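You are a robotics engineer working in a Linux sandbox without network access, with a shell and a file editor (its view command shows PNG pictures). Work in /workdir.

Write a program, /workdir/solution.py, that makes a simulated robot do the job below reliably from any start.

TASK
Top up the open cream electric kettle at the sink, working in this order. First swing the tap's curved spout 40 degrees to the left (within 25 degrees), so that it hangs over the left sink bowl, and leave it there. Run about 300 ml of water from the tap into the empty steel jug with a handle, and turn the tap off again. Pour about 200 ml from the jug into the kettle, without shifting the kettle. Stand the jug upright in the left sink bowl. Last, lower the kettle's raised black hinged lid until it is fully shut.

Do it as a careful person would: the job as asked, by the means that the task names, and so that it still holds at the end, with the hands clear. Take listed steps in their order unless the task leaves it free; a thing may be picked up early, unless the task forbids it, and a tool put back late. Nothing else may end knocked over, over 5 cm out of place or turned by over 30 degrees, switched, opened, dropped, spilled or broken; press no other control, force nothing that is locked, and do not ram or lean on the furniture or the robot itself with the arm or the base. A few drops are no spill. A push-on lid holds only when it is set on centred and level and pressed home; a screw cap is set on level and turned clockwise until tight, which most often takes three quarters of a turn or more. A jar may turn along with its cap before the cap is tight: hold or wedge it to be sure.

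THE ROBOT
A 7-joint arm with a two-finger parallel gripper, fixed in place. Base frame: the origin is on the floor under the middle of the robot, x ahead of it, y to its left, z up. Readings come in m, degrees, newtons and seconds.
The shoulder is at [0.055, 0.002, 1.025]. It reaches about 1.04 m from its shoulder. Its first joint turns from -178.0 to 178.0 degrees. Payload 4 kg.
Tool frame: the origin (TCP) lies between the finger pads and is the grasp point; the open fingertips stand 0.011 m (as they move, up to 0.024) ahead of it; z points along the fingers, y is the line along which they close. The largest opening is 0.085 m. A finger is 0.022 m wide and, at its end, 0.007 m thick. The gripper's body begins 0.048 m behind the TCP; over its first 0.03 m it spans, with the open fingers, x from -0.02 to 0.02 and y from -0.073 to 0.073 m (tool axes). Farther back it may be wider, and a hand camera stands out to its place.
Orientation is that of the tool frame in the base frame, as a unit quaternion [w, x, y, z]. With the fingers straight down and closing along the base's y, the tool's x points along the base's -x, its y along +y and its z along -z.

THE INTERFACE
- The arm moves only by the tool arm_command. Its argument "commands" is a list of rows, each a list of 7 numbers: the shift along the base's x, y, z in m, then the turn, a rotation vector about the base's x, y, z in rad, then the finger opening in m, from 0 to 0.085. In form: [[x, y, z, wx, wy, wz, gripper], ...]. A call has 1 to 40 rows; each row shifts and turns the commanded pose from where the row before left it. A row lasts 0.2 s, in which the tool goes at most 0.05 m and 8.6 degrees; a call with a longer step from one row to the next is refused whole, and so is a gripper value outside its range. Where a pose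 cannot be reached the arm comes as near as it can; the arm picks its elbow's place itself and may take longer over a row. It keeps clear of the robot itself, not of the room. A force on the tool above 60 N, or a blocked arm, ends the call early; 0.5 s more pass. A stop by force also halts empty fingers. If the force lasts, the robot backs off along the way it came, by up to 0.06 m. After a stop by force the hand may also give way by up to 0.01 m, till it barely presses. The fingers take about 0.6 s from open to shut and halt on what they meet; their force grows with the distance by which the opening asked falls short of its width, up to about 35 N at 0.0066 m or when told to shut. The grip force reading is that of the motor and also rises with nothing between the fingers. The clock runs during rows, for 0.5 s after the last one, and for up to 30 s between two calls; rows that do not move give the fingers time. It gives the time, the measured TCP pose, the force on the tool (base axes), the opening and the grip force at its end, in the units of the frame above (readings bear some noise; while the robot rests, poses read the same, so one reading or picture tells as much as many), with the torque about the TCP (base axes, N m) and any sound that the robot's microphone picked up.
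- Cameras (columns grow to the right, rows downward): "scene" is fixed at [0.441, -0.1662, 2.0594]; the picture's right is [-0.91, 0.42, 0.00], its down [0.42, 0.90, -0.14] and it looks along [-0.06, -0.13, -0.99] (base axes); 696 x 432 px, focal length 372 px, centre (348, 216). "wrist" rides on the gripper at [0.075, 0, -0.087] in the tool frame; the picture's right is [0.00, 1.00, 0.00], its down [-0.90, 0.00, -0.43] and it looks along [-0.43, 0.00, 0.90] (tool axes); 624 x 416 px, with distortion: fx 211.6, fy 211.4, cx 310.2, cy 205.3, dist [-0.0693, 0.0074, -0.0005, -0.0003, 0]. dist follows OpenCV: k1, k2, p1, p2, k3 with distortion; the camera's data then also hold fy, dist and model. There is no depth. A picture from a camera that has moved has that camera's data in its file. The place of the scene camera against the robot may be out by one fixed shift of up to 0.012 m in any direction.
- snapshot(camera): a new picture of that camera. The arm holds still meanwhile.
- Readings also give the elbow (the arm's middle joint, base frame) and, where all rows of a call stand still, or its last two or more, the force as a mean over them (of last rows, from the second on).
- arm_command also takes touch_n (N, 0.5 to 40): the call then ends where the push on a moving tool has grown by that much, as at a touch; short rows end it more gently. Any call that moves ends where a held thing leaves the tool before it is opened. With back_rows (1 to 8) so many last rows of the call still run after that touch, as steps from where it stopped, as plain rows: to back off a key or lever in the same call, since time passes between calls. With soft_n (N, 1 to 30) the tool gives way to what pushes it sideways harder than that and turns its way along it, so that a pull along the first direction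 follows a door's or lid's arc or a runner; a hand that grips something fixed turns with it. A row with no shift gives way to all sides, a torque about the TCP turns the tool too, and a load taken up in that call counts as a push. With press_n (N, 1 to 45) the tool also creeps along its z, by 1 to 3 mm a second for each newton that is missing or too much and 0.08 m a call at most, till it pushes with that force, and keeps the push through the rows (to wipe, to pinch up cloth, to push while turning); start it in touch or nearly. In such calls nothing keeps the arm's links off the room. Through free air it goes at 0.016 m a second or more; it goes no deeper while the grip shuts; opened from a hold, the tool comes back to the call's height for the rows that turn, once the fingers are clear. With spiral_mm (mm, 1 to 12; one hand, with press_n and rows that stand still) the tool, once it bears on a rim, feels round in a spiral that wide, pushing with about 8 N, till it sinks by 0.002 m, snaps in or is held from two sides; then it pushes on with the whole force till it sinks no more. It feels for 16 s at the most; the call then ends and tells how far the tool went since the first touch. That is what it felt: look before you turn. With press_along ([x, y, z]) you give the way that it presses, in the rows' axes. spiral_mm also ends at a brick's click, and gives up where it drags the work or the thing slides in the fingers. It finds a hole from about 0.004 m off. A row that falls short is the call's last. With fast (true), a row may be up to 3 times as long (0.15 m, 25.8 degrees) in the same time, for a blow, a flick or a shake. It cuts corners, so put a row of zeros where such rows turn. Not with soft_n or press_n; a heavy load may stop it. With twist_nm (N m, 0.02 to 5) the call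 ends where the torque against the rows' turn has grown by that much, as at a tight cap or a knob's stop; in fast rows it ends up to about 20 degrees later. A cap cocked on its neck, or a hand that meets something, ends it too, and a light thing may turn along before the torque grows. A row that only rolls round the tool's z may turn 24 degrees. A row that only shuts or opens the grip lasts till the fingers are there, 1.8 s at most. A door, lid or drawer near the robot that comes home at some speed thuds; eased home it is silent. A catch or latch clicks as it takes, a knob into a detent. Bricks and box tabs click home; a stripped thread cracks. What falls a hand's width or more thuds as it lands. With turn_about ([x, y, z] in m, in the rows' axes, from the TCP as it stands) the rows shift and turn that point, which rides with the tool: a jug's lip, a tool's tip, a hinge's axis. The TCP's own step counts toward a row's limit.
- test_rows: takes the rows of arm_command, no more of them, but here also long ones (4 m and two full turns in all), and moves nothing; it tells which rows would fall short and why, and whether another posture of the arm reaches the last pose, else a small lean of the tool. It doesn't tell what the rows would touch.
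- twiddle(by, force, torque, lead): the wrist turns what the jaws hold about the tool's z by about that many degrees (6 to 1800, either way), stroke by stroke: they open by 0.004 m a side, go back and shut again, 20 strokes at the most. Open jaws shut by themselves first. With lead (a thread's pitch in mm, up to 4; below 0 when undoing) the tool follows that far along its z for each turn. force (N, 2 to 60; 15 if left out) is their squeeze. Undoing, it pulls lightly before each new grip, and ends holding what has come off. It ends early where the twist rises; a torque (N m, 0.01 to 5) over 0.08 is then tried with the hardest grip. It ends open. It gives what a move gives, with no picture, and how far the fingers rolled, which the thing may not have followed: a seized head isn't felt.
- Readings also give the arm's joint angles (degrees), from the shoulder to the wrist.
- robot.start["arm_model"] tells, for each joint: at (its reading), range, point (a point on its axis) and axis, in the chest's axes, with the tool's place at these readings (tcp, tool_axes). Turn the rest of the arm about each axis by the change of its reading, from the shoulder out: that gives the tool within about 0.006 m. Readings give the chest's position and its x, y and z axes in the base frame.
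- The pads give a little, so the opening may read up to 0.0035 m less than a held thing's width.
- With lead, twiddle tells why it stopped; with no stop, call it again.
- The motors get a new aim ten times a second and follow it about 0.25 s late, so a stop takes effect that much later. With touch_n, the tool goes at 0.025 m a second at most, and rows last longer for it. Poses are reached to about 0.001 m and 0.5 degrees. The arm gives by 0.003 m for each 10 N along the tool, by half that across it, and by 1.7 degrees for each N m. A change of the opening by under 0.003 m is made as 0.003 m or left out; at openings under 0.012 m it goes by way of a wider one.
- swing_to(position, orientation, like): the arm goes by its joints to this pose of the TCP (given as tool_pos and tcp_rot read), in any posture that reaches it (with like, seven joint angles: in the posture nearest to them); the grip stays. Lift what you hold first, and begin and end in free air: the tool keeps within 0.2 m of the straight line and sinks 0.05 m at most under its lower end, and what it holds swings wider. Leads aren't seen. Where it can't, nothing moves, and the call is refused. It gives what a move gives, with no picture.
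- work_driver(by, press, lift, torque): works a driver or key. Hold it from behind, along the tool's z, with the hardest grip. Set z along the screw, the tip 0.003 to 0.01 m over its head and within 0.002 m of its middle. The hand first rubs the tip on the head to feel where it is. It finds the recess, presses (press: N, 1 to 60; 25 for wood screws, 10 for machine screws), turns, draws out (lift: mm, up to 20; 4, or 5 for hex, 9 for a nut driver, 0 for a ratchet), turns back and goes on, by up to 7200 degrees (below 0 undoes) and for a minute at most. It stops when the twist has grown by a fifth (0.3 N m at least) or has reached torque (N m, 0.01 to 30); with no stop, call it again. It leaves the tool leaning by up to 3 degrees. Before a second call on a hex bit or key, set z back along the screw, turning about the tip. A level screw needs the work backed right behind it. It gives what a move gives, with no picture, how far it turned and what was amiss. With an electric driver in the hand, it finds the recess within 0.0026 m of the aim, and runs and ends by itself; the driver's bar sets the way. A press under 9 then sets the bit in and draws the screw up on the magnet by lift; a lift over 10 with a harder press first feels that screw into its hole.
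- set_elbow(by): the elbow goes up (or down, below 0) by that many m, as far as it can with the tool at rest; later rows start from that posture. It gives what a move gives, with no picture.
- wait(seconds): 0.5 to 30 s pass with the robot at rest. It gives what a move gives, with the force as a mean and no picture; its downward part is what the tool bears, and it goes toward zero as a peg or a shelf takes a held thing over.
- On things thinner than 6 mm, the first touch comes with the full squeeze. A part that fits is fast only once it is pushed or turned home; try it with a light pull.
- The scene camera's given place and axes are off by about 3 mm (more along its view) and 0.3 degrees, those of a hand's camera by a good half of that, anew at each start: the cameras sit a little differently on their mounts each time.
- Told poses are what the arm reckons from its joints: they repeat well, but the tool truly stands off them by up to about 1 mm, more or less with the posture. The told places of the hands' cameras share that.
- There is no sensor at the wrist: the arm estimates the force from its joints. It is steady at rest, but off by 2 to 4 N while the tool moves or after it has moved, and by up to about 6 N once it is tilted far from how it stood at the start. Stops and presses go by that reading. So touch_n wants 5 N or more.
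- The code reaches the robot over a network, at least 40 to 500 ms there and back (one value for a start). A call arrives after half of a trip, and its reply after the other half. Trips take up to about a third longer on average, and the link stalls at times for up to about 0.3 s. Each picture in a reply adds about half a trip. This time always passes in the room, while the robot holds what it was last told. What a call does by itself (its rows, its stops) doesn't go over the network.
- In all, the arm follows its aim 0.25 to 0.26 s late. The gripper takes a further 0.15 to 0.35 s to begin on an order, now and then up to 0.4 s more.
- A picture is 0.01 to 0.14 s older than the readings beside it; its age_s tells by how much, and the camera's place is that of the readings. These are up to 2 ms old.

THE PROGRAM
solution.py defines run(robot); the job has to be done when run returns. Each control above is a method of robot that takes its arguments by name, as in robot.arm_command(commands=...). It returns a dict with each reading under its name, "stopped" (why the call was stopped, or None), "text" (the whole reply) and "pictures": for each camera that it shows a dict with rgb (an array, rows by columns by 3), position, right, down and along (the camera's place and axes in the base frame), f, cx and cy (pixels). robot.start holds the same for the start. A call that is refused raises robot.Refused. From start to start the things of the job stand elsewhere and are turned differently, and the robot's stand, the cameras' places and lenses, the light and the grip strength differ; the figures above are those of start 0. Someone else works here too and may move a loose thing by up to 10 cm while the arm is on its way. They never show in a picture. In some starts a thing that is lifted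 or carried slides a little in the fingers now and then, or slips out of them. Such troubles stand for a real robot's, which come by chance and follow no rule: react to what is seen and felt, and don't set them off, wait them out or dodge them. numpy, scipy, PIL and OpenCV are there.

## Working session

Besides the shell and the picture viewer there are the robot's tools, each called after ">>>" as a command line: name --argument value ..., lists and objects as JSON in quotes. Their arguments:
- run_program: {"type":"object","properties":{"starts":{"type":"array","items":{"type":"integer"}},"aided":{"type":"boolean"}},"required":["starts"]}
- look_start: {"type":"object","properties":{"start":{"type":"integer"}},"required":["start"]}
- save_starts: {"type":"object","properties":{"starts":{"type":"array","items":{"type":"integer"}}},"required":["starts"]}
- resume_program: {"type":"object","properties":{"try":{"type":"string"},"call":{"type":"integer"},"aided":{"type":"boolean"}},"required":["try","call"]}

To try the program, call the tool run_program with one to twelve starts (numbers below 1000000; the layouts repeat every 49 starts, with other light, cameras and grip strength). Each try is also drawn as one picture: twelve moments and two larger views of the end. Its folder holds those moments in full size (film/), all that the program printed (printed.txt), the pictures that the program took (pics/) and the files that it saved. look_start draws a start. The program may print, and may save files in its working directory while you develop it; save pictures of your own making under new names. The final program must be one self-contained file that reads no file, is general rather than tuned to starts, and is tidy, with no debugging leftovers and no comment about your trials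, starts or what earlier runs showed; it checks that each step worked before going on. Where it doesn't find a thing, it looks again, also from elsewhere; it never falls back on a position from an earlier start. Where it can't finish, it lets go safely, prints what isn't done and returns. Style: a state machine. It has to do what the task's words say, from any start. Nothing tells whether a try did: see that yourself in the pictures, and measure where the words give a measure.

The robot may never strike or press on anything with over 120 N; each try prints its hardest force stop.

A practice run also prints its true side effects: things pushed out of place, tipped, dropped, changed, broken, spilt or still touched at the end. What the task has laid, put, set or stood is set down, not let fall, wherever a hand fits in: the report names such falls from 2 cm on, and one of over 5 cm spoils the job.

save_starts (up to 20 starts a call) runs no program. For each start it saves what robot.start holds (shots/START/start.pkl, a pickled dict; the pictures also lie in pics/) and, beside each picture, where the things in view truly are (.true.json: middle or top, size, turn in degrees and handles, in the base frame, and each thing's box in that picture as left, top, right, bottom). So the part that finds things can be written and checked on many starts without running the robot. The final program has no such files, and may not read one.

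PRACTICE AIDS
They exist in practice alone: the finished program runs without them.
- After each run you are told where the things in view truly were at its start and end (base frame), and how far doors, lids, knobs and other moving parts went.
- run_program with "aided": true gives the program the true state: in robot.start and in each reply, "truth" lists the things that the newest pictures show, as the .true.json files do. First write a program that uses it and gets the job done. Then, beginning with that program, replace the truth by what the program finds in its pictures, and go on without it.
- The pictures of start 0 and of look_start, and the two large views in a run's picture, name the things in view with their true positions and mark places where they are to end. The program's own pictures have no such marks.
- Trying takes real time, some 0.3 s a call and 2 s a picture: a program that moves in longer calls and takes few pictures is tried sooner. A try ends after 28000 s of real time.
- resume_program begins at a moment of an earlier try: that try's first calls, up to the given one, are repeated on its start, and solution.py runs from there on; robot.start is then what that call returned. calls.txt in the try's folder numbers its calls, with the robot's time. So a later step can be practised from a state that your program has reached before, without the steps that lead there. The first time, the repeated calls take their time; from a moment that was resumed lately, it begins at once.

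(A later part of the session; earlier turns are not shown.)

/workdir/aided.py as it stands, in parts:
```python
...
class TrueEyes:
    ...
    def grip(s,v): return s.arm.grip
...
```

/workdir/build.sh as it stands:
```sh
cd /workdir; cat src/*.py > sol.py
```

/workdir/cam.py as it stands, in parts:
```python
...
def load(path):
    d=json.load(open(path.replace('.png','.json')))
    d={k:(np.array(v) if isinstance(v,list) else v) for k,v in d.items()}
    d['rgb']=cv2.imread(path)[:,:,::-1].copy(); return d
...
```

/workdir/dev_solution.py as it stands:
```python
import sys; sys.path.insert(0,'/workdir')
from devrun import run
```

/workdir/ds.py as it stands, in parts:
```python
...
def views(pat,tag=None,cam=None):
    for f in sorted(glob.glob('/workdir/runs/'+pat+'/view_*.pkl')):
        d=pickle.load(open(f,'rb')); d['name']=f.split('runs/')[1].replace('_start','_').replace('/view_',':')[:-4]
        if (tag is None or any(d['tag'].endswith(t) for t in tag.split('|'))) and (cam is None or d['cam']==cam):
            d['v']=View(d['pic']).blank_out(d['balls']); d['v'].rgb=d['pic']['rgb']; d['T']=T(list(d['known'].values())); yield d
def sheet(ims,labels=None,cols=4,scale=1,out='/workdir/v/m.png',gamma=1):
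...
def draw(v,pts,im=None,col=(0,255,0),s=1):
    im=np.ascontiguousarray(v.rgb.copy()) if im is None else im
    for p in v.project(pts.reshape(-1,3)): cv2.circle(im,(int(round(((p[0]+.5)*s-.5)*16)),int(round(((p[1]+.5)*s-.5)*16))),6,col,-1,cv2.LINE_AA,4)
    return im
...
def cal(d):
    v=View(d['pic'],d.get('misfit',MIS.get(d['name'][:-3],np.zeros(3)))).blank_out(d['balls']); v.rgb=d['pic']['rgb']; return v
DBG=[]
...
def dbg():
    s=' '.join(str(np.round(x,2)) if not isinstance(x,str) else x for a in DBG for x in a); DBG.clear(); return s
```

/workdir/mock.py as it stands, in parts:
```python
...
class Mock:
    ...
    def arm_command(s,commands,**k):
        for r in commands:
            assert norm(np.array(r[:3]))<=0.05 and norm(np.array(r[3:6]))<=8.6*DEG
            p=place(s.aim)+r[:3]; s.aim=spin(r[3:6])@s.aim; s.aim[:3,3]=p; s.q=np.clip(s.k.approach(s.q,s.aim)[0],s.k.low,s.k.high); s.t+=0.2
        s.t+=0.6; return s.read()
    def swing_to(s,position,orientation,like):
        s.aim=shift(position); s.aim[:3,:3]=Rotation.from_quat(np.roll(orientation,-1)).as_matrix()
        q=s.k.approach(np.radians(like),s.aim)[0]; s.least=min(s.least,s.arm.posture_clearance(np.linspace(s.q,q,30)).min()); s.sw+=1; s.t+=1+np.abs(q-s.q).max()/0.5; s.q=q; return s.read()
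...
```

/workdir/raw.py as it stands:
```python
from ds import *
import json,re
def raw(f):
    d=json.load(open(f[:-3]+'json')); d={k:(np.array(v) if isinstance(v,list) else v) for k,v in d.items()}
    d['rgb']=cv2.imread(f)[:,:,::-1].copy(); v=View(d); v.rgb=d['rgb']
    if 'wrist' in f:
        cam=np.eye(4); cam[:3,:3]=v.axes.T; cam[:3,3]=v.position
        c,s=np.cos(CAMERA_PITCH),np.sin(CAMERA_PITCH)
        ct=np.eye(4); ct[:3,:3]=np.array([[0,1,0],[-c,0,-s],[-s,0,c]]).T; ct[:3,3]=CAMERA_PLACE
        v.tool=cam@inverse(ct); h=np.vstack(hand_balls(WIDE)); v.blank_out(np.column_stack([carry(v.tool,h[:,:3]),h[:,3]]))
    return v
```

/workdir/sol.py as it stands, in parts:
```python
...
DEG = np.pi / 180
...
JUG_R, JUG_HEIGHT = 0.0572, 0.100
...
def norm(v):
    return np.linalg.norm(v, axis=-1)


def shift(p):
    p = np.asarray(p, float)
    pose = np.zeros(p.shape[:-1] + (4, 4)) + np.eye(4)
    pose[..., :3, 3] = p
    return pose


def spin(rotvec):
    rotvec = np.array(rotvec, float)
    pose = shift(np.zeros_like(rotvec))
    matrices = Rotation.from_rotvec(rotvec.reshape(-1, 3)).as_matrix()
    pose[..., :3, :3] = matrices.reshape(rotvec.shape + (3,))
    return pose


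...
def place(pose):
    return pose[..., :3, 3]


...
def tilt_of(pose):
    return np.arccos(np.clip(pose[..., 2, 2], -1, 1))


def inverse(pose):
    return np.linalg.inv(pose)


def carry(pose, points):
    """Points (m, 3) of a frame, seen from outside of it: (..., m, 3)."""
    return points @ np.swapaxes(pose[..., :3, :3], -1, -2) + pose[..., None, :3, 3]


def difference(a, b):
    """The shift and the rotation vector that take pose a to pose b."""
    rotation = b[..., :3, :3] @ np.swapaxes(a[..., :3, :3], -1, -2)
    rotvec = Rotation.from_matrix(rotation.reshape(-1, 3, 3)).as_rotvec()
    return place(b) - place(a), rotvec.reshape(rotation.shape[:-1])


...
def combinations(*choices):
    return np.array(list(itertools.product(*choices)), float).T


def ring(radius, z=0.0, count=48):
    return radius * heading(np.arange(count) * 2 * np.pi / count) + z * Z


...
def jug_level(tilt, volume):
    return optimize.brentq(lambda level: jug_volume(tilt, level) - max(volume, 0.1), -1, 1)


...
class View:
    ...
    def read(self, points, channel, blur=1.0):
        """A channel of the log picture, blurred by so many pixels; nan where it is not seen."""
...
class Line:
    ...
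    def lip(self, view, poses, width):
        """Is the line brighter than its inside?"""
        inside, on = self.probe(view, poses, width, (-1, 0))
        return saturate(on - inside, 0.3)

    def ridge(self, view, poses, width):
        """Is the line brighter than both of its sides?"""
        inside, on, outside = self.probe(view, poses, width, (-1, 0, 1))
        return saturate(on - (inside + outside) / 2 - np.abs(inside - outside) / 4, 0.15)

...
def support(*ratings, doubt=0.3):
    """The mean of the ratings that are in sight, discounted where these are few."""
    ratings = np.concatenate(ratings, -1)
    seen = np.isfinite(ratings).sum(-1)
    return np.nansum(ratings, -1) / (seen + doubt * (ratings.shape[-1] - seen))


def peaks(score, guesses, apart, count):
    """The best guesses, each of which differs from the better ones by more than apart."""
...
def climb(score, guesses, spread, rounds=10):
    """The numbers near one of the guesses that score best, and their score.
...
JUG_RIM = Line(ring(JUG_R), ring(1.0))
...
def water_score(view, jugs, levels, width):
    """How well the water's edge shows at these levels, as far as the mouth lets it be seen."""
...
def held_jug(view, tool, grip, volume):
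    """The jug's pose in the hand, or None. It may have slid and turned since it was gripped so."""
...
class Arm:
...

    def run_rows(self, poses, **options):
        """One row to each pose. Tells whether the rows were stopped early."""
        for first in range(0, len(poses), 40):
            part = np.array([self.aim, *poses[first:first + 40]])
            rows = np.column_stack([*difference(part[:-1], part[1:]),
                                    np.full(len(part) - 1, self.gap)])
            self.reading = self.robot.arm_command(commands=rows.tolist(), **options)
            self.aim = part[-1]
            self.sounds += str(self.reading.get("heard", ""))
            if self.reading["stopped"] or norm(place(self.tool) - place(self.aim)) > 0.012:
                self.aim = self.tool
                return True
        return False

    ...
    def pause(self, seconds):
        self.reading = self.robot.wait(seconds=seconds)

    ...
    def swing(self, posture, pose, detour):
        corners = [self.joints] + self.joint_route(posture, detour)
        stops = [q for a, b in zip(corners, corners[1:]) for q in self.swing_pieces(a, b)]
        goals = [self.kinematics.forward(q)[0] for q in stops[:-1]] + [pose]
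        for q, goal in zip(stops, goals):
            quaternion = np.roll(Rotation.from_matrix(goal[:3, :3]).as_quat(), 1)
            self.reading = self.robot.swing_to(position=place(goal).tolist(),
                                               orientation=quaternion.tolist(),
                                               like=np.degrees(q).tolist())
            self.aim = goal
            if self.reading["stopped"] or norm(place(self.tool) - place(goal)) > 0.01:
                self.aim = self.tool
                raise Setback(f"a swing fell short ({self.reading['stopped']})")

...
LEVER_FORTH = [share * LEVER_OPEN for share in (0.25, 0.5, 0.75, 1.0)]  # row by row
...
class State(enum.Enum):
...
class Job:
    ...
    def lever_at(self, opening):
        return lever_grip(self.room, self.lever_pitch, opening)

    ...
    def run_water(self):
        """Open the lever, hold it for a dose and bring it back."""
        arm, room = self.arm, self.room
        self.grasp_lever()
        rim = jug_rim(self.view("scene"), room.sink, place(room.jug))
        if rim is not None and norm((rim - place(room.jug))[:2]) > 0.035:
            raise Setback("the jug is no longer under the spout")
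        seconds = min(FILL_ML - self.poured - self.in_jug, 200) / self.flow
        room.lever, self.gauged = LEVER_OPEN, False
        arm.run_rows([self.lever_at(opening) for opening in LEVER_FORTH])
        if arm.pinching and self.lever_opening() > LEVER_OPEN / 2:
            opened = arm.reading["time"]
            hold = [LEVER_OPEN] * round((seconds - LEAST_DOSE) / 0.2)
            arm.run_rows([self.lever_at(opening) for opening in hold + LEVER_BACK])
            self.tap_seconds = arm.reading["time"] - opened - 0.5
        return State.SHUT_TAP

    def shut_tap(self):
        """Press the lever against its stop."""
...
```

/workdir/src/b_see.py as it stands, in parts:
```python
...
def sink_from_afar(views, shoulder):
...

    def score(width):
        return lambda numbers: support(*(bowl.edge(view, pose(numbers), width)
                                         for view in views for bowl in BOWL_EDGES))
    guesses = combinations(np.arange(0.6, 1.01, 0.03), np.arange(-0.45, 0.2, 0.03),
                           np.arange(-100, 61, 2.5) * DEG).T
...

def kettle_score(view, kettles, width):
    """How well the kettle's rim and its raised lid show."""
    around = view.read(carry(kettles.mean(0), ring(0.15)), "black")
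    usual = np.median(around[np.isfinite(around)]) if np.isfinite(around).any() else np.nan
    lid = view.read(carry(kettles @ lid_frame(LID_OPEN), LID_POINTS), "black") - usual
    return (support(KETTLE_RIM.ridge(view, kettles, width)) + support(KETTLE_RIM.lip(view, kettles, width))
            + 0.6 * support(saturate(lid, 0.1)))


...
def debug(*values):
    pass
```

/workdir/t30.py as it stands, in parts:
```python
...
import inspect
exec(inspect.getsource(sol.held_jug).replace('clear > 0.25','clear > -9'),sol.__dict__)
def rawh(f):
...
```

View /workdir/v/m.png

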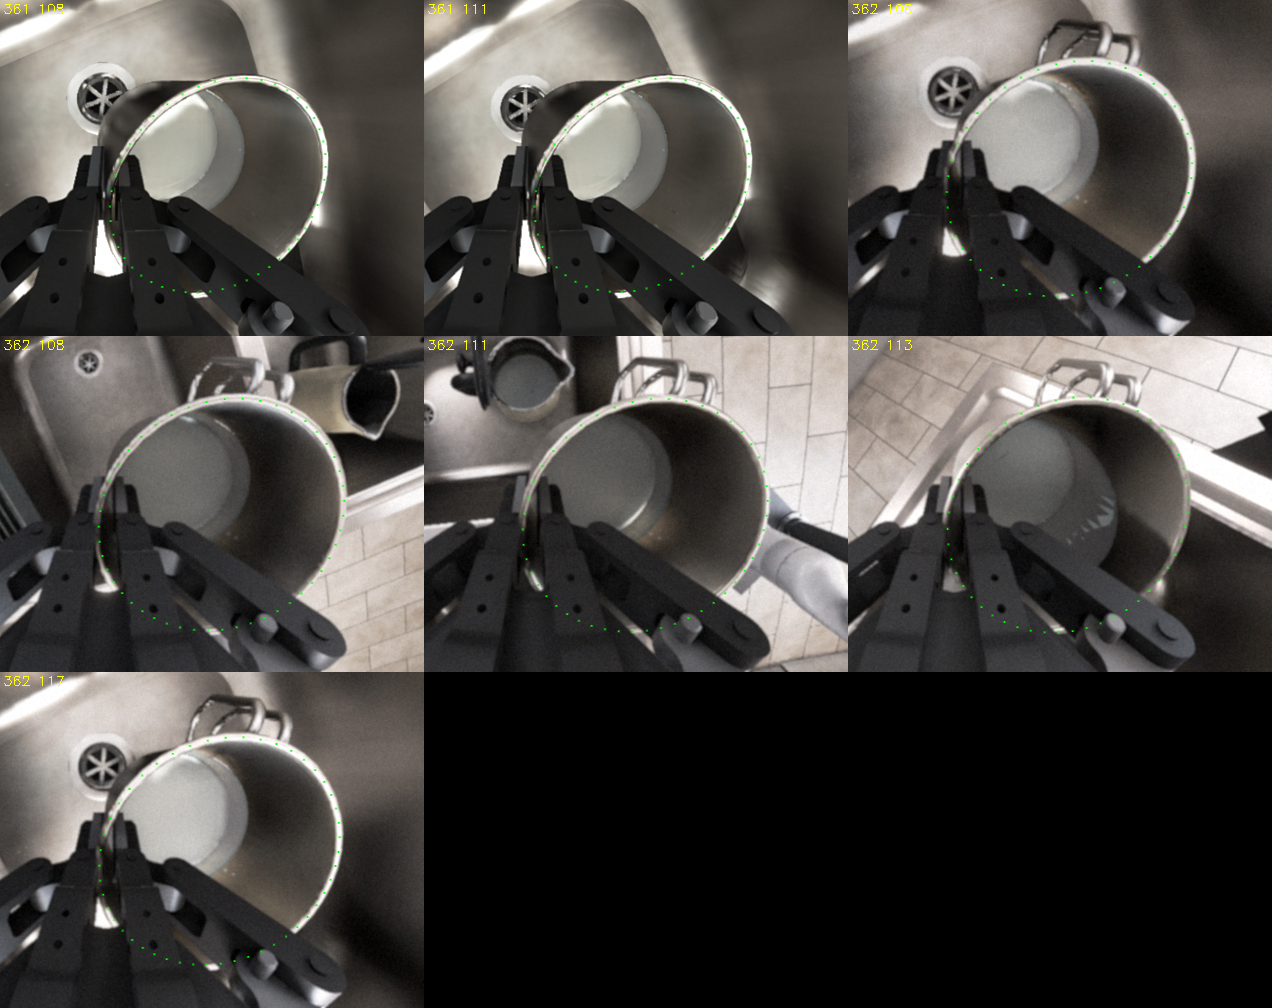

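```bash
cd /workdir && cp solution.py fallback_032.py && python3 - <<'E'
p='src/c_plan.py'; s=open(p).read()
s=s.replace('''    def run_rows(self, poses, **options):
''','''    def command(self, control, **arguments):
        """Call one of the robot's controls. A refused call may have been broken off under way."""
        try:
            self.reading = control(**arguments)
        except self.robot.Refused:
            self.pause(0.5)
            step, rotvec = difference(self.aim, self.tool)
            if norm(step) > 0.005 or norm(rotvec) > 2 * DEG:
                self.aim = self.tool
            raise

    def run_rows(self, poses, **options):
''')
old='''            self.reading = self.robot.arm_command(commands=rows.tolist(), **options)
'''
assert old in s
s=s.replace(old,'''            self.command(self.robot.arm_command, commands=rows.tolist(), **options)
''')
old='''            self.reading = self.robot.swing_to(position=place(goal).tolist(),
                                               orientation=quaternion.tolist(),
                                               like=np.degrees(q).tolist())
'''
assert old in s
s=s.replace(old,'''            self.command(self.robot.swing_to, position=place(goal).tolist(),
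                         orientation=quaternion.tolist(), like=np.degrees(q).tolist())
''')
open(p,'w').write(s)
p='src/e_job.py'; s=open(p).read()
old=s[s.index("        arm.run_rows([self.lever_at(opening) for opening in LEVER_FORTH])"):s.index("        return State.SHUT_TAP\n\n    def shut_tap")]
new="        with contextlib.suppress(self.robot.Refused):\n"+''.join('    '+l for l in old.splitlines(True))
s=s.replace(old,new)
open(p,'w').write(s)
E
sh build.sh; cp sol.py sol_run.py; cp dev_solution.py solution.py; grep -n -A20 "def run_water" sol.py; cat logbot.py
```

```text
1733:    def run_water(self):
1734-        """Open the lever, hold it for a dose and bring it back."""
1735-        arm, room = self.arm, self.room
1736-        self.grasp_lever()
1737-        rim = jug_rim(self.view("scene"), room.sink, place(room.jug))
1738-        if rim is not None and norm((rim - place(room.jug))[:2]) > 0.035:
1739-            raise Setback("the jug is no longer under the spout")
1740-        seconds = min(FILL_ML - self.poured - self.in_jug, 200) / self.flow
1741-        room.lever, self.gauged = LEVER_OPEN, False
1742-        with contextlib.suppress(self.robot.Refused):
1743-            arm.run_rows([self.lever_at(opening) for opening in LEVER_FORTH])
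1744-            if arm.pinching and self.lever_opening() > LEVER_OPEN / 2:
1745-                opened = arm.reading["time"]
1746-                hold = [LEVER_OPEN] * round((seconds - LEAST_DOSE) / 0.2)
1747-                arm.run_rows([self.lever_at(opening) for opening in hold + LEVER_BACK])
1748-                self.tap_seconds = arm.reading["time"] - opened - 0.5
1749-        return State.SHUT_TAP
1750-
1751-    def shut_tap(self):
1752-        """Press the lever against its stop."""
1753-        arm, room = self.arm, self.room
import pickle, time, numpy as np
class Log:
    """dev: wraps the robot and writes each call and its reply to log.txt / log.pkl"""
    def __init__(s,r): s._r=r; s._n=0; s._f=open('log.txt','w'); s._p=open('log.pkl','wb'); s.start=r.start; s.Refused=r.Refused
    def __getattr__(s,name):
        f=getattr(s._r,name)
        def g(**k):
            s._n+=1; t0=time.time()
            try: r=f(**k)
            except s.Refused as e: print(s._n,name,'REFUSED',e,k if name=='swing_to' else '',file=s._f,flush=True); raise
            a={x:(('%d rows gap %.3f'%(len(y),y[-1][-1])) if x=='commands' else (np.round(y,3).tolist() if isinstance(y,list) else y)) for x,y in k.items()}
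            lines=[l for l in r['text'].split('\n') if not l.startswith(('chest','elbow','torque','joints allow','tcp_rot'))]
            print(s._n,name,'%.1fs'%(time.time()-t0),a,' | '.join(lines)[:420],file=s._f,flush=True)
            pickle.dump((s._n,name,k,{x:y for x,y in r.items() if x!='pictures'}),s._p); s._p.flush()
            return r
        return g
def read(d):
    f=open(d+'/log.pkl','rb'); o=[]
    while True:
        try: o.append(pickle.load(f))
        except EOFError: return o
```

>>> run_program --starts '[361,363,366]' --aided true

```text
start 361: the program ran to its end; ended at 326 s after 119 calls; force stops 0; side effects: none; picture: runs/033_start361/film.png
truly, at the start (base frame, m): tap spout middle [0.46, -0.584, 1.193], turned to 0.0 degrees (shut 0.0, open 75.0); steel jug middle [0.874, 0.018, 0.96], turned 32.0 degrees; kettle middle [0.257, -0.654, 0.743], turned 132.0 degrees; left sink bowl top [0.474, -0.311, 0.645], turned -135.0 degrees; kettle lid middle [0.242, -0.638, 0.901], turned to 81.8 degrees (shut 0.0, open 82.0)
truly, at the end (base frame, m): tap spout middle [0.521, -0.563, 1.193], turned to -40.3 degrees (shut 0.0, open 75.0); steel jug middle [0.483, -0.345, 0.695], turned 44.0 degrees; kettle middle [0.257, -0.654, 0.743], turned 132.0 degrees; left sink bowl top [0.474, -0.311, 0.645], turned -135.0 degrees; kettle lid middle [0.276, -0.675, 0.844], turned to -0.0 degrees (shut 0.0, open 82.0); tap lever middle [0.476, -0.641, 0.967], turned to -0.0 degrees (shut 0.0, open 50.0); washing-up liquid bottle middle [0.495, -0.759, 1.01], turned -129.0 degrees; bottle cap middle [0.495, -0.759, 1.13], turned -129.0 degrees; spray head middle [0.527, -0.434, 1.056], turned to 10.0 degrees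 (shut 0.0, open 30.0); kettle switch middle [0.313, -0.571, 0.667], turned to 0.0 degrees (shut 0.0, open 14.0)
truly, parts that move: tap spout turns from 0 (shut) to 75 (open) degrees: 0 at the start, -40.3 to 0 on the way, -40.3 at the end; kettle lid turns from 0 (shut) to 82 (open) degrees: 81.8 at the start, -0 to 81.8 on the way, -0 at the end; spray head turns from 0 (shut) to 30 (open) degrees: 10 at the start, 10 to 10 on the way, 10 at the end; tap lever turns from 0 (shut) to 50 (open) degrees: 0 at the start, 0 to 16.7 on the way, -0 at the end; teal tongs arm turns from -3 (shut) to 4 (open) degrees: -3 at the start, -3 to -3 on the way, -3 at the end; tongs arm turns from 0 (shut) to 20 (open) degrees: -0 at the start, -0 to -0 on the way, -0 at the end; kettle switch turns from 0 (shut) to 14 (open) degrees: 0 at the start, 0 to 0 on the way, 0 at the end
Ran about 298 ml and poured about 195 ml.
The job is done.

start 363: the program ran to its end; ended at 361 s after 144 calls; force stops 0; side effects: none; picture: runs/033_start363/film.png
truly, at the start (base frame, m): tap spout middle [0.389, -0.584, 1.193], turned to 0.0 degrees (shut 0.0, open 75.0); steel jug middle [0.678, -0.059, 0.96], turned 155.0 degrees; kettle middle [0.155, -0.674, 0.743], turned 116.0 degrees; left sink bowl top [0.403, -0.311, 0.645], turned -135.0 degrees; kettle lid middle [0.145, -0.655, 0.901], turned to 81.8 degrees (shut 0.0, open 82.0); drain tray middle [0.742, -0.124, 0.923], turned -130.0 degrees
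truly, at the end (base frame, m): tap spout middle [0.45, -0.563, 1.193], turned to -40.0 degrees (shut 0.0, open 75.0); steel jug middle [0.4, -0.384, 0.695], turned 90.0 degrees; kettle middle [0.155, -0.674, 0.743], turned 115.0 degrees; left sink bowl top [0.403, -0.311, 0.645], turned -135.0 degrees; kettle lid middle [0.166, -0.7, 0.844], turned to -0.0 degrees (shut 0.0, open 82.0); tap lever middle [0.405, -0.641, 0.967], turned to -0.0 degrees (shut 0.0, open 50.0); washing-up liquid bottle middle [0.378, -0.806, 1.01], turned -129.0 degrees; bottle cap middle [0.378, -0.806, 1.13], turned -129.0 degrees; spray head middle [0.455, -0.433, 1.056], turned to 10.0 degrees (shut 0.0, open 30.0); kettle switch middle [0.232, -0.611, 0.667], turned to 0.0 degrees (shut 0.0, open 14.0)
truly, parts that move: tap spout turns from 0 (shut) to 75 (open) degrees: 0 at the start, -40 to 0 on the way, -40 at the end; kettle lid turns from 0 (shut) to 82 (open) degrees: 81.8 at the start, -0 to 81.8 on the way, -0 at the end; spray head turns from 0 (shut) to 30 (open) degrees: 10 at the start, 10 to 10 on the way, 10 at the end; teal tongs arm turns from -3 (shut) to 4 (open) degrees: -3 at the start, -3 to -3 on the way, -3 at the end; tongs arm turns from 0 (shut) to 20 (open) degrees: -0 at the start, -0 to -0 on the way, -0 at the end; tap lever turns from 0 (shut) to 50 (open) degrees: 0 at the start, 0 to 16.2 on the way, -0 at the end; kettle switch turns from 0 (shut) to 14 (open) degrees: 0 at the start, 0 to 0 on the way, 0 at the end
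Trying to take the full jug: the jug gives way in the fingers.
Ran about 289 ml and poured about 202 ml.
The job is done.

start 366: the program ran to its end; ended at 431 s after 160 calls; force stops 0; side effects: none; picture: runs/033_start366/film.png
truly, at the start (base frame, m): tap spout middle [0.425, -0.62, 1.193], turned to 0.0 degrees (shut 0.0, open 75.0); steel jug middle [0.812, -0.027, 0.96], turned 121.0 degrees; kettle middle [0.246, -0.717, 0.743], turned 41.0 degrees; left sink bowl top [0.438, -0.346, 0.645], turned -135.0 degrees; kettle lid middle [0.262, -0.703, 0.901], turned to 81.8 degrees (shut 0.0, open 82.0)
truly, at the end (base frame, m): tap spout middle [0.485, -0.598, 1.193], turned to -39.5 degrees (shut 0.0, open 75.0); steel jug middle [0.459, -0.393, 0.695], turned 91.0 degrees; kettle middle [0.246, -0.717, 0.743], turned 41.0 degrees; left sink bowl top [0.438, -0.346, 0.645], turned -135.0 degrees; kettle lid middle [0.224, -0.736, 0.844], turned to -0.0 degrees (shut 0.0, open 82.0); tap lever middle [0.44, -0.676, 0.967], turned to -0.0 degrees (shut 0.0, open 50.0); washing-up liquid bottle middle [0.449, -0.805, 1.01], turned -129.0 degrees; bottle cap middle [0.449, -0.805, 1.13], turned -129.0 degrees; spray head middle [0.489, -0.469, 1.056], turned to 10.0 degrees (shut 0.0, open 30.0); kettle switch middle [0.327, -0.774, 0.667], turned to 0.0 degrees (shut 0.0, open 14.0)
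truly, parts that move: tap spout turns from 0 (shut) to 75 (open) degrees: 0 at the start, -39.5 to 0.1 on the way, -39.5 at the end; kettle lid turns from 0 (shut) to 82 (open) degrees: 81.8 at the start, -0 to 81.8 on the way, -0 at the end; spray head turns from 0 (shut) to 30 (open) degrees: 10 at the start, 10 to 10 on the way, 10 at the end; tap lever turns from 0 (shut) to 50 (open) degrees: 0 at the start, 0 to 16.5 on the way, -0 at the end; teal tongs arm turns from -3 (shut) to 4 (open) degrees: -3 at the start, -3 to -3 on the way, -3 at the end; tongs arm turns from 0 (shut) to 20 (open) degrees: -0 at the start, -0 to -0 on the way, -0 at the end; kettle switch turns from 0 (shut) to 14 (open) degrees: 0 at the start, 0 to 0 on the way, 0 at the end
Trying to pick up the jug: the jug has moved.
Trying to take the full jug: the jug does not show in the fingers.
Ran about 299 ml and poured about 197 ml.
The job is done.
```

```bash
cd /workdir && for s in 361 363 366; do echo "#### $s"; grep -A1 -E "pick_up.check_grip|!!" runs/033_start$s/dbg.txt | grep -v '^--' | cut -c1-190; done; cat mock.py | grep -n -A22 "def T"
```

```text
#### 361
view 6 call 25 t=64 w=0.0108 fetch_jug.pick_up.check_grip wrist  sink [ 0. -0.  0. -0.] jug [-6. -0.  1. -7.] kettle [ 0. -0.  0.  1.]
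    held 0.474 [-2.574  1.778 -4.96 ] [ 3.158 -1.055]
view 7 call 27 t=68 w=0.0108 fetch_jug.pick_up.check_grip wrist  sink [ 0. -0.  0. -0.] jug [-5.  0.  1. -7.] kettle [ 0. -0.  0.  1.]
    held 0.374 [-3.038  1.779 -4.778] [ 2.952 -1.193]
view 16 call 83 t=221 w=0.0060 take_jug.pick_up.check_grip wrist  sink [ 0. -0.  0. -0.] jug [ 3. -1.  3. -9.] kettle [-1. -1.  0.  0.]
    held 0.531 [ 2.005 -0.452  3.243] [-0.547  1.195]
#### 363
view 6 call 25 t=64 w=0.0059 fetch_jug.pick_up.check_grip wrist  sink [-1.  2.  0.  0.] jug [-3. -1.  0. -4.] kettle [ 1. -2.  0.  1.]
    held 0.496 [ 3.406 -1.665 -1.5  ] [2.119 0.34 ]
view 7 call 27 t=67 w=0.0059 fetch_jug.pick_up.check_grip wrist  sink [-1.  2.  0.  0.] jug [-3. -1. -0. -4.] kettle [ 1. -2.  0.  1.]
    held 0.486 [ 3.488 -1.73  -1.58 ] [2.199 0.509]
view 16 call 85 t=211 w=0.0059 take_jug.pick_up.check_grip wrist  sink [-1.  2.  0.  0.] jug [-0. -2. 23.  5.] kettle [ 0. -1.  0. -1.]
    held 0.488 [-4.538 -0.282 22.671] [-0.787  2.51 ]
!! Setback('the jug gives way in the fingers')
== recover call 89 t=219 in_jug 289 poured 0 flow 31.9 swing 39.7
view 21 call 110 t=267 w=0.0056 take_jug.pick_up.check_grip wrist  sink [-1.  2.  0.  0.] jug [-1. -4.  3. 13.] kettle [ 1. -1.  0. -1.]
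    held 0.512 [ 0.34  -0.491  2.087] [ 3.462 -0.796]
#### 366
!! Setback('the jug has moved')
== recover call 21 t=59 in_jug 0 poured 0 flow 38.0 swing 39.8
view 8 call 32 t=85 w=0.0056 fetch_jug.pick_up.check_grip wrist  sink [-1. -0.  0. -0.] jug [-1. -2.  1. -0.] kettle [ 0.  4. -0.  3.]
    held 0.456 [ 1.507 -0.446  0.057] [ 0.547 -0.047]
view 9 call 34 t=88 w=0.0056 fetch_jug.pick_up.check_grip wrist  sink [-1. -0.  0. -0.] jug [-1. -2. -0. -0.] kettle [ 0.  4. -0.  3.]
    held 0.426 [ 1.848 -0.343 -0.72 ] [0.641 0.026]
view 19 call 103 t=272 w=0.0053 take_jug.pick_up.check_grip wrist  sink [-1. -0.  0. -0.] jug [-3. -2. 32. -1.] kettle [ 2.  1. -0.  1.]
    held 0.089 [-1.13   0.745 31.138] [-7.486 27.744]
!! Setback('the jug does not show in the fingers')
== recover call 103 t=272 in_jug 299 poured 0 flow 32.3 swing 39.8
view 24 call 125 t=324 w=0.0066 take_jug.pick_up.check_grip wrist  sink [-1. -0.  0. -0.] jug [-3. -0.  1.  2.] kettle [ 1.  0. -0.  2.]
    held 0.524 [ 1.983 -0.627  0.786] [-0.802 -0.761]
5:def T(truth):
6-    d={t['name']:t for t in truth}; o={}
7-    if 'tap spout' in d and 'left sink bowl' in d: o['sink']=planar(*d['tap spout']['pivot'][:2],0,(d['left sink bowl']['yaw']+90)*DEG)
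8-    if 'steel jug' in d:
9-        j=d['steel jug']; c=j['centre']+0.0185*heading(j['yaw']*DEG); o['jug']=planar(c[0],c[1],c[2]+0.049,j['yaw']*DEG+np.pi)
10-    if 'kettle' in d:
11-        j=d['kettle']; c=j['centre']-0.032*heading(j['yaw']*DEG); o['kettle']=planar(c[0],c[1],KETTLE_Z,j['yaw']*DEG)
12-    return o
13-def truth(s): return json.load(open(f'/workdir/shots/{s%49}/pics/000_scene.true.json'))['things']
14-class Mock:
15-    class Refused(Exception): pass
16-    def __init__(s,k):
17-        s.start=pickle.load(open(f'/workdir/shots/{k}/start.pkl','rb')); s.k=Kinematics(s.start); s.q=np.radians(s.start['joint angles']); s.aim=s.k.forward(s.q)[0]; s.t=0; s.n=0; s.least=1; s.sw=0
18-    def read(s):
19-        P=s.k.forward(s.q)[0]; s.n+=1
20-        return {'stopped':None,'time':s.t,'tool_pos':place(P),'tcp_rot':np.roll(Rotation.from_matrix(P[:3,:3]).as_quat(),1),'joint angles':np.degrees(s.q),'finger_gap':0.007}
21-    def arm_command(s,commands,**k):
22-        for r in commands:
23-            assert norm(np.array(r[:3]))<=0.05 and norm(np.array(r[3:6]))<=8.6*DEG
24-            p=place(s.aim)+r[:3]; s.aim=spin(r[3:6])@s.aim; s.aim[:3,3]=p; s.q=np.clip(s.k.approach(s.q,s.aim)[0],s.k.low,s.k.high); s.t+=0.2
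25-        s.t+=0.6; return s.read()
26-    def swing_to(s,position,orientation,like):
27-        s.aim=shift(position); s.aim[:3,:3]=Rotation.from_quat(np.roll(orientation,-1)).as_matrix()
```

```bash
cd /workdir && export OMP_NUM_THREADS=1 OPENBLAS_NUM_THREADS=1 && cat > t31.py <<'E'
from raw import *
import inspect
exec(inspect.getsource(sol.held_jug).replace('clear > 0.25','clear > -9'),sol.__dict__)
ims=[];L=[]
for d in views('033*366'):
    if d['name'][-2:] in ('19','20'):
        v=cal(d); g=sol.held_jug(v,d['tool'],d['grip'],d['in_jug']); print(d['name'],d['tag'],dbg(), [t for t in d['truth'] if t['name']=='steel jug'])
        im=draw(v,carry(d['tool']@g,ring(JUG_R))); im=draw(v,carry(d['T']['jug'],ring(JUG_R)),im,(255,0,0))
        ims.append(im[80:416,200:624]); L.append(d['name'])
sheet(ims,L,cols=2,scale=1.5)
E
python3 t31.py; grep -A12 "does not show" runs/033_start366/dbg.txt | cut -c1-200; grep -E "^(10[0-9]|11[0-2]) " runs/033_start366/log.txt | cut -c1-330
```

```text
033_366:19 take_jug.pick_up.check_grip held 0.09 [-1.13  0.75 31.14] [-7.49 27.74] [{'name': 'steel jug', 'centre': [0.49, -0.486, 0.695], 'size': [0.151, 0.114, 0.1], 'yaw': 30.0, 'tilt': 0, 'foot_top_z': [0.645, 0.745]}]
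033_366:20 place_jug.bring_jug_low.check_grip held 0.26 [-9.54  0.37 46.38] [5.25 5.3 ] [{'name': 'steel jug', 'centre': [0.483, -0.475, 0.7], 'size': [0.151, 0.114, 0.1], 'yaw': 21.0, 'tilt': 5, 'foot_top_z': [0.642, 0.758]}]
!! Setback('the jug does not show in the fingers')
== recover call 103 t=272 in_jug 299 poured 0 flow 32.3 swing 39.8
== place_jug call 103 t=272 in_jug 299 poured 0 flow 32.3 swing 39.8
view 20 call 105 t=275 w=0.0049 place_jug.bring_jug_low.check_grip wrist  sink [-1. -0.  0. -0.] jug [-5.  3. 35. -1.] kettle [ 2.  1. -0.  1.]
    held 0.256 [-9.543  0.372 46.38 ] [5.25  5.298]
view 21 call 109 t=282 w=0.0399 place_jug wrist  sink [-1. -0.  0. -0.] jug [ 3. -2.  1. -1.] kettle [ 2.  1. -0.  1.]
    jug 0.614
== take_jug call 109 t=282 in_jug 299 poured 0 flow 32.3 swing 39.8
view 22 call 115 t=297 w=0.0851 take_jug.find_kettle.find_kettle.look_at wrist  sink [-1. -0.  0. -0.] jug [-1.  1. -0. -1.] kettle [ 2.  1. -0.  1.]
    kettle 1.655 3.068
view 23 call 121 t=316 w=0.0409 take_jug.pick_up wrist  sink [-1. -0.  0. -0.] jug [-1.  1. -0. -1.] kettle [ 1.  0. -0.  2.]
    jug 0.589
view 24 call 125 t=324 w=0.0066 take_jug.pick_up.check_grip wrist  sink [-1. -0.  0. -0.] jug [-3. -0.  1.  2.] kettle [ 1.  0. -0.  2.]
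100 arm_command 6.9s {'commands': '16 rows gap 0.040', 'touch_n': 8} time: 267.9 | tool_pos: [0.4658, -0.4381, 0.7226] | force: [0.4, -1.4, -1.0] | finger_gap: 0.0399 | gripper_force: 0.1 | joint angles: [-37.8, 60.1, 1.4, 73.1, 21.3, 49.3, -106.4]
101 arm_command 3.3s {'commands': '3 rows gap 0.000'} time: 270.0 | tool_pos: [0.4673, -0.438, 0.7239] | force: [-0.7, 0.1, 3.1] | mean force: [-0.06, -0.39, 1.21] | finger_gap: 0.0059 | gripper_force: 38.8 | joint angles: [-37.7, 59.7, 1.4, 74.1, 21.5, 48.1, -106.7]
102 arm_command 12.2s {'commands': '5 rows gap 0.000'} time: 271.9 | tool_pos: [0.4674, -0.4389, 0.7552] | force: [2.2, 0.2, -0.9] | finger_gap: 0.0053 | gripper_force: 34.1 | joint angles: [-37.9, 57.1, 1.3, 72.8, 20.5, 52.3, -104.9]
103 snapshot 8.3s {'camera': 'wrist'} taken
104 arm_command 37.3s {'commands': '4 rows gap 0.000'} time: 274.7 | tool_pos: [0.4716, -0.4284, 0.7634] | force: [-1.0, 0.7, -4.4] | finger_gap: 0.0049 | gripper_force: 37.7 | joint angles: [-36.3, 57.8, 3.0, 69.1, 16.6, 58.0, -111.6]
105 snapshot 4.7s {'camera': 'wrist'} taken
106 arm_command 27.0s {'commands': '23 rows gap 0.000', 'touch_n': 6} time: 277.9 | tool_pos: [0.4726, -0.4296, 0.7556] | force: [0.0, -0.1, -4.4] | finger_gap: 0.0049 | gripper_force: 37.7 | joint angles: [-36.6, 58.1, 2.1, 70.1, 18.2, 56.0, -113.2] | stopped in row 6: the force on the tool changed by as much as was asked; the 
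107 arm_command 3.7s {'commands': '3 rows gap 0.040'} time: 279.7 | tool_pos: [0.4718, -0.4288, 0.7548] | force: [0.4, 1.1, -2.2] | mean force: [0.18, 0.82, -2.26] | finger_gap: 0.0399 | gripper_force: 0.0 | joint angles: [-36.7, 58.7, 1.9, 69.0, 18.0, 57.5, -112.7]
108 arm_command 3.4s {'commands': '5 rows gap 0.040'} time: 281.5 | tool_pos: [0.4715, -0.4287, 0.8043] | force: [1.0, -1.6, -0.8] | finger_gap: 0.0399 | gripper_force: 0.1 | joint angles: [-36.7, 54.5, 2.1, 68.0, 17.1, 62.4, -110.7]
109 snapshot 1.9s {'camera': 'wrist'} taken
110 arm_command 3.4s {'commands': '3 rows gap 0.085'} time: 284.4 | tool_pos: [0.4714, -0.4286, 0.8039] | force: [1.0, -1.5, -0.8] | mean force: [1.04, -1.52, -0.81] | finger_gap: 0.0851 | gripper_force: 0.0 | joint angles: [-36.7, 54.5, 2.1, 68.0, 17.1, 62.4, -110.7]
111 arm_command 4.6s {'commands': '11 rows gap 0.085'} time: 287.6 | tool_pos: [0.4043, -0.2948, 1.0616] | force: [0.9, -1.8, -0.8] | finger_gap: 0.0851 | gripper_force: 0.1 | joint angles: [-28.0, 23.4, 2.9, 76.4, 15.0, 86.2, -111.1]
112 swing_to 6.5s {'position': [0.273, -0.537, 1.076], 'orientation': [-0.121, -0.521, 0.84, -0.086], 'like': [-60.08, 28.675, 2.433, 65.284, 12.367, 75.367, -56.274]} time: 292.3 | tool_pos: [0.273, -0.5366, 1.0763] | force: [-1.5, -1.5, 0.3] | finger_gap: 0.0851 | gripper_force: 0.1 | joint angles: [-59.0, 28.7, 4.4, 65.3, 11.
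```

View /workdir/v/m.png

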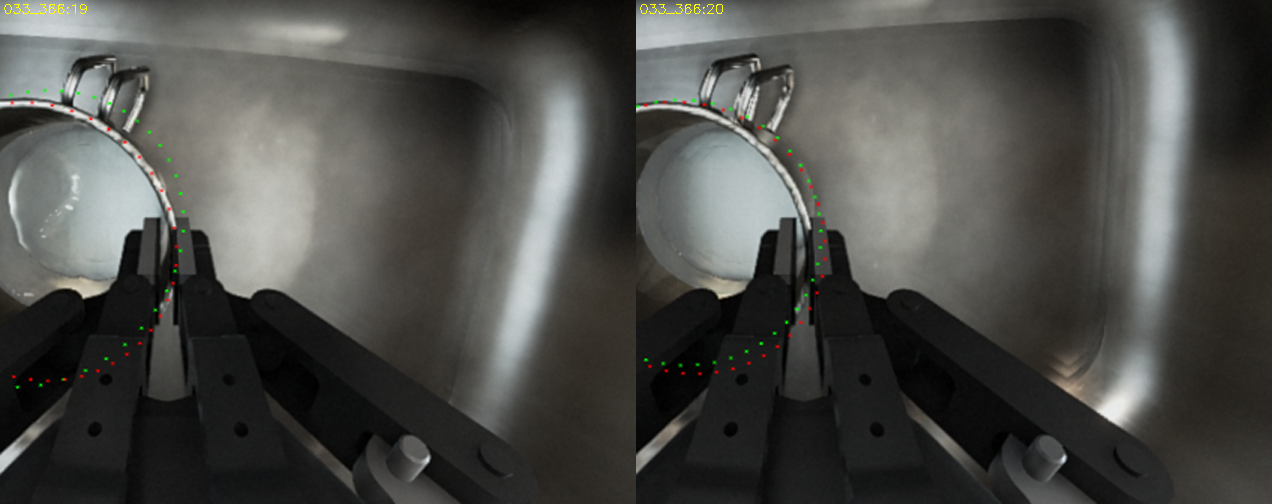

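```bash
cd /workdir && export OMP_NUM_THREADS=1 OPENBLAS_NUM_THREADS=1 && cat > t32.py <<'E'
from raw import *
import time
def parts(view,tool,grip,volume):
    def pose(numbers):
        return tool @ shift(numbers[..., :3]) @ spin(numbers[..., 3:5] @ grip[:3, :2].T) @ grip
    level = jug_level(tilt_of(tool @ grip), volume)
    def score(width,water=1.0,lip=0.0):
        def rate(numbers):
            jugs = pose(numbers)
            change = np.log1p((numbers[:, :5] / ([0.002] * 3 + [2 * DEG] * 2)) ** 2).sum(-1)
            off_the_fingers = (numbers[:, 1] / 0.002) ** 2
            r=support(JUG_RIM.ridge(view, jugs, width), doubt=0.6) - 0.004 * change - 0.02 * off_the_fingers
            if water: r=r+water*water_score(view, jugs, level + numbers[:, 5], width)
            if lip: r=r+lip*support(JUG_RIM.lip(view, jugs, width), doubt=0.6)
            return r
        return rate
    x, z, pitch = combinations(np.arange(-0.024, 0.019, 0.003), np.arange(-0.009, 0.046, 0.003), np.arange(-30, 31, 3) * DEG)
    grid = np.column_stack([x, 0 * x, z, np.outer(pitch, grip[1, :2]), 0 * x])
    return pose,score,grid
AP=[0.006] * 3 + [8 * DEG] * 3; S1=[0.002, 0.002, 0.002, 2 * DEG, 2 * DEG, 0.006]; S2=[0.001, 0.001, 0.001, DEG, DEG, 0.002]
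def old(pose,score,grid):
    g=[np.zeros(6)]+peaks(score(0.004),grid,AP,3)
    n,_=climb(score(0.004),g,S1,6); return climb(score(0.002),[n],S2,12)
def new(pose,score,grid):
    g=[np.zeros(6)]+peaks(score(0.004,0),grid,AP,3)
    g=[climb(score(0.004),[a],S1,6)[0] for a in g]; return climb(score(0.002),g,S2,12)
def new2(pose,score,grid):
    g=[np.zeros(6)]+peaks(score(0.003,0,0.3),grid,AP,4)
    g=[climb(score(0.003,0.5),[a],S1,6)[0] for a in g]; return climb(score(0.002),g,S2,10)
if __name__=='__main__':
  for d in views(sys.argv[1],'check_grip'):
    v=cal(d); P=parts(v,d['tool'],d['grip'],d['in_jug']); o=[]
    for f in (old,new,new2):
        t=time.time(); n,b=f(*P); J=P[0](n)[None]
        o.append((b,support(JUG_RIM.ridge(v,J,0.002),doubt=0.6)[0],support(JUG_RIM.lip(v,J,0.003),doubt=0.6)[0],n,time.time()-t))
    pickle.dump((d['name'],d['tag'],o),open(sys.argv[2],'ab'))
E
rm -f v/h1.pkl v/h2.pkl; (timeout 560 python3 t32.py '02[47]*' v/h1.pkl & (timeout 200 python3 t32.py '033*' v/h2.pkl; timeout 360 python3 t32.py '029*' v/h2.pkl); wait); cat > t33.py <<'E'
from raw import *
R=[]
for f in sys.argv[1:]:
    f=open(f,'rb')
    while True:
        try: R.append(pickle.load(f))
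        except EOFError: break
print(len(R),'time',np.mean([[x[4] for x in r[2]] for r in R],0))
B=np.array([[x[0] for x in r[2]] for r in R]); print('short of best',((B.max(1)[:,None]-B)>0.03).sum(0))
for n,t,o in R:
    b=[x[0] for x in o]
    if max(b)-min(b)>0.03 or min(x[1] for x in o)<0.3: print(n,t[:10],*['| %.2f r%.2f l%.2f %s'%(x[0],x[1],x[2],np.round(x[3][:5]*[1e3,1e3,1e3,57,57]).astype(int)) for x in o])
L=np.array([r[2][1][1:3] for r in R]); print(np.percentile(L,[0,2,10,50,100],axis=0))
E
python3 t33.py v/h1.pkl v/h2.pkl
```

```text
282 time [0.5142 0.757  0.8801]
short of best [11  3  3]
024_209:16 carry_jug. | 0.69 r0.47 l0.44 [-12   0  42   5   6] | 0.37 r0.17 l0.20 [-11  -1  35  -1   3] | 0.69 r0.47 l0.44 [-12   0  42   5   6]
027_212:07 fetch_jug. | 0.66 r0.48 l0.37 [ 0 -1 -1 -1  2] | 0.71 r0.47 l0.36 [-2  0  4  2  0] | 0.66 r0.48 l0.37 [ 0 -1 -1 -1  2]
027_305:07 fetch_jug. | 0.68 r0.50 l0.34 [ 0 -2 -1  2 -1] | 0.68 r0.50 l0.34 [ 0 -2 -1  2 -1] | 0.79 r0.50 l0.33 [-1  0  2  2  1]
027_305:12 fetch_jug. | 0.66 r0.50 l0.29 [-1 -2 -2  2  0] | 0.75 r0.50 l0.32 [-2 -1  1  1  1] | 0.75 r0.50 l0.33 [-2 -1  1  2  1]
027_305:13 fetch_jug. | 0.64 r0.49 l0.32 [-1 -2 -2  2  0] | 0.77 r0.50 l0.30 [-2 -1  1  1  1] | 0.77 r0.50 l0.33 [-2 -1  1  1  1]
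027_305:14 place_jug. | 0.69 r0.51 l0.35 [-2 -2 -2  2  0] | 0.83 r0.51 l0.35 [-3 -1  1  1  2] | 0.83 r0.51 l0.35 [-3 -1  1  1  2]
033_361:08 place_jug. | 0.55 r0.29 l0.33 [-5  0 -2 -1 -2] | 0.67 r0.45 l0.45 [-3  1 -3  3  0] | 0.67 r0.45 l0.45 [-3  1 -3  3  0]
033_366:19 take_jug.p | 0.33 r0.09 l0.21 [-1  1 31 -7 28] | 0.67 r0.41 l0.40 [-5  0 28 -1 -1] | 0.67 r0.41 l0.40 [-5  0 28 -1 -1]
033_366:20 place_jug. | 0.56 r0.26 l0.34 [-10   0  46   5   5] | 0.80 r0.52 l0.36 [-7  0 33 -3 -3] | 0.80 r0.52 l0.36 [-7  0 33 -3 -3]
029_316:07 fetch_jug. | 0.48 r0.39 l0.29 [ 3 -1 -1  2  0] | 0.53 r0.39 l0.28 [ 3 -1 -1  2  0] | 0.48 r0.39 l0.29 [ 3 -1  0  2  1]
029_325:07 fetch_jug. | 0.62 r0.46 l0.34 [ 3 -1  0  2 -1] | 0.62 r0.47 l0.34 [ 3 -1  0  2 -1] | 0.66 r0.45 l0.35 [3 1 0 4 0]
029_325:08 place_jug. | 0.66 r0.49 l0.36 [ 3 -1  0  2  0] | 0.71 r0.51 l0.36 [2 0 2 2 1] | 0.66 r0.49 l0.36 [ 3 -1  0  2  0]
[[0.1703 0.2005]
 [0.3506 0.2507]
 [0.3931 0.3007]
 [0.4812 0.3697]
 [0.5493 0.4781]]
```

```bash
cd /workdir && export OMP_NUM_THREADS=1 OPENBLAS_NUM_THREADS=1 && python3 - <<'E'
p='src/b_see.py'; s=open(p).read()
a=s.index("    def score(width):\n        def rate(numbers):\n            jugs = pose(numbers)\n            change"); b=s.index("def kettle_score")
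s=s[:a]+'''    def rim(numbers, width, lip=0.0):
        jugs = pose(numbers)
        return (support(JUG_RIM.ridge(view, jugs, width), doubt=0.6)
                + lip * support(JUG_RIM.lip(view, jugs, width), doubt=0.6))

    def score(width, water):
        def rate(numbers):
            change = np.log1p((numbers[:, :5] / ([0.002] * 3 + [2 * DEG] * 2)) ** 2).sum(-1)
            off_the_fingers = (numbers[:, 1] / 0.002) ** 2
            return (rim(numbers, width) - 0.004 * change - 0.02 * off_the_fingers
                    + water * water_score(view, pose(numbers), level + numbers[:, 5], width))
        return rate
    level = jug_level(tilt_of(tool @ grip), volume)
    x, z, pitch = combinations(np.arange(-0.024, 0.019, 0.003), np.arange(-0.009, 0.046, 0.003),
                               np.arange(-30, 31, 3) * DEG)
    guesses = np.column_stack([x, 0 * x, z, np.outer(pitch, grip[1, :2]), 0 * x])
    guesses = peaks(lambda numbers: rim(numbers, 0.003, 0.3), guesses, [0.006] * 3 + [8 * DEG] * 3, 4)
    guesses = [climb(score(0.003, 0.5), [guess], [0.002, 0.002, 0.002, 2 * DEG, 2 * DEG, 0.006], 6)[0]
               for guess in [np.zeros(6)] + guesses]
    numbers, _ = climb(score(0.002, 1.0), guesses, [0.001, 0.001, 0.001, DEG, DEG, 0.002])
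    clear = rim(numbers[None], 0.002, 0.7)[0]
    debug('held', clear, numbers[:3] * 1e3, numbers[3:5] / DEG, _)
    return inverse(tool) @ pose(numbers) if clear > 0.38 else None


'''+s[b:]
open(p,'w').write(s)
E
sh build.sh; sed -i "s/'clear > 0.25'/'clear > 0.38'/" t30.py t31.py; python3 t30.py; cat > t34.py <<'E'
from raw import *
import time
R={}
for f in ('v/h1.pkl','v/h2.pkl'):
    f=open(f,'rb')
    while True:
        try: r=pickle.load(f); R[r[0]]=r[2]
        except EOFError: break
C=[];Tm=[]
for d in views(sys.argv[1],'check_grip'):
    v=cal(d); t=time.time(); held_jug(v,d['tool'],d['grip'],d['in_jug']); Tm.append(time.time()-t); _,c,a,b,s=DBG[-1]; C.append(c)
    best=max(x[0] for x in R[d['name']]) if d['name'] in R else s
    if s<best-0.03 or c<0.5: print(d['name'],d['tag'][:12],'%.2f best %.2f clear %.2f'%(s,best,c),a.round(0),b.round(0))
print(len(C),np.percentile(C,[0,2,10,50]),np.mean(Tm))
E
(python3 t34.py '02[478]*' > v/o1.txt & (python3 t34.py '033*'; python3 t34.py '02[359]*'); wait); cat v/o1.txt
```

```text
361 108 held 0.68 [-3.89 -0.37  2.89] [-0.04 -7.94] 0.69
361 111 held 0.71 [-4.17 -0.03  4.12] [-0.08 -7.55] 0.73
362 106 held 0.75 [-0.06 -0.82  0.9 ] [0.83 0.52] 0.82
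362 108 held 0.67 [-1.07 -0.51  2.98] [-0.09  1.59] 0.7
362 111 held 0.68 [-0.54 -0.87  0.91] [0.11 0.19] 0.71
362 113 held 0.4 [-0.04 -0.93  0.17] [ 2.09 -0.39] 0.47
362 117 held 0.73 [-1.59 -0.76  2.23] [-0.39 -0.34] 0.78
33 [0.5872 0.5946 0.6265 0.741 ] 1.1139533086256548
029_316:07 fetch_jug.pi 0.48 best 0.53 clear 0.58 [ 3. -1. -0.] [2. 1.]
029_325:08 place_jug.br 0.66 best 0.71 clear 0.76 [ 3. -1.  0.] [ 2. -0.]
203 [0.5695 0.5818 0.6259 0.74  ] 1.1302815000411912
027_212:07 fetch_jug.pi 0.66 best 0.71 clear 0.72 [ 0. -1. -1.] [-1.  2.]
028_309:17 carry_jug.ch 0.69 best 0.69 clear 0.49 [-0. -0.  1.] [2. 1.]
028_313:19 carry_jug.ch 0.53 best 0.53 clear 0.47 [-0. -0.  1.] [1. 1.]
245 [0.4749 0.5177 0.6219 0.7533] 1.133587257229552
```

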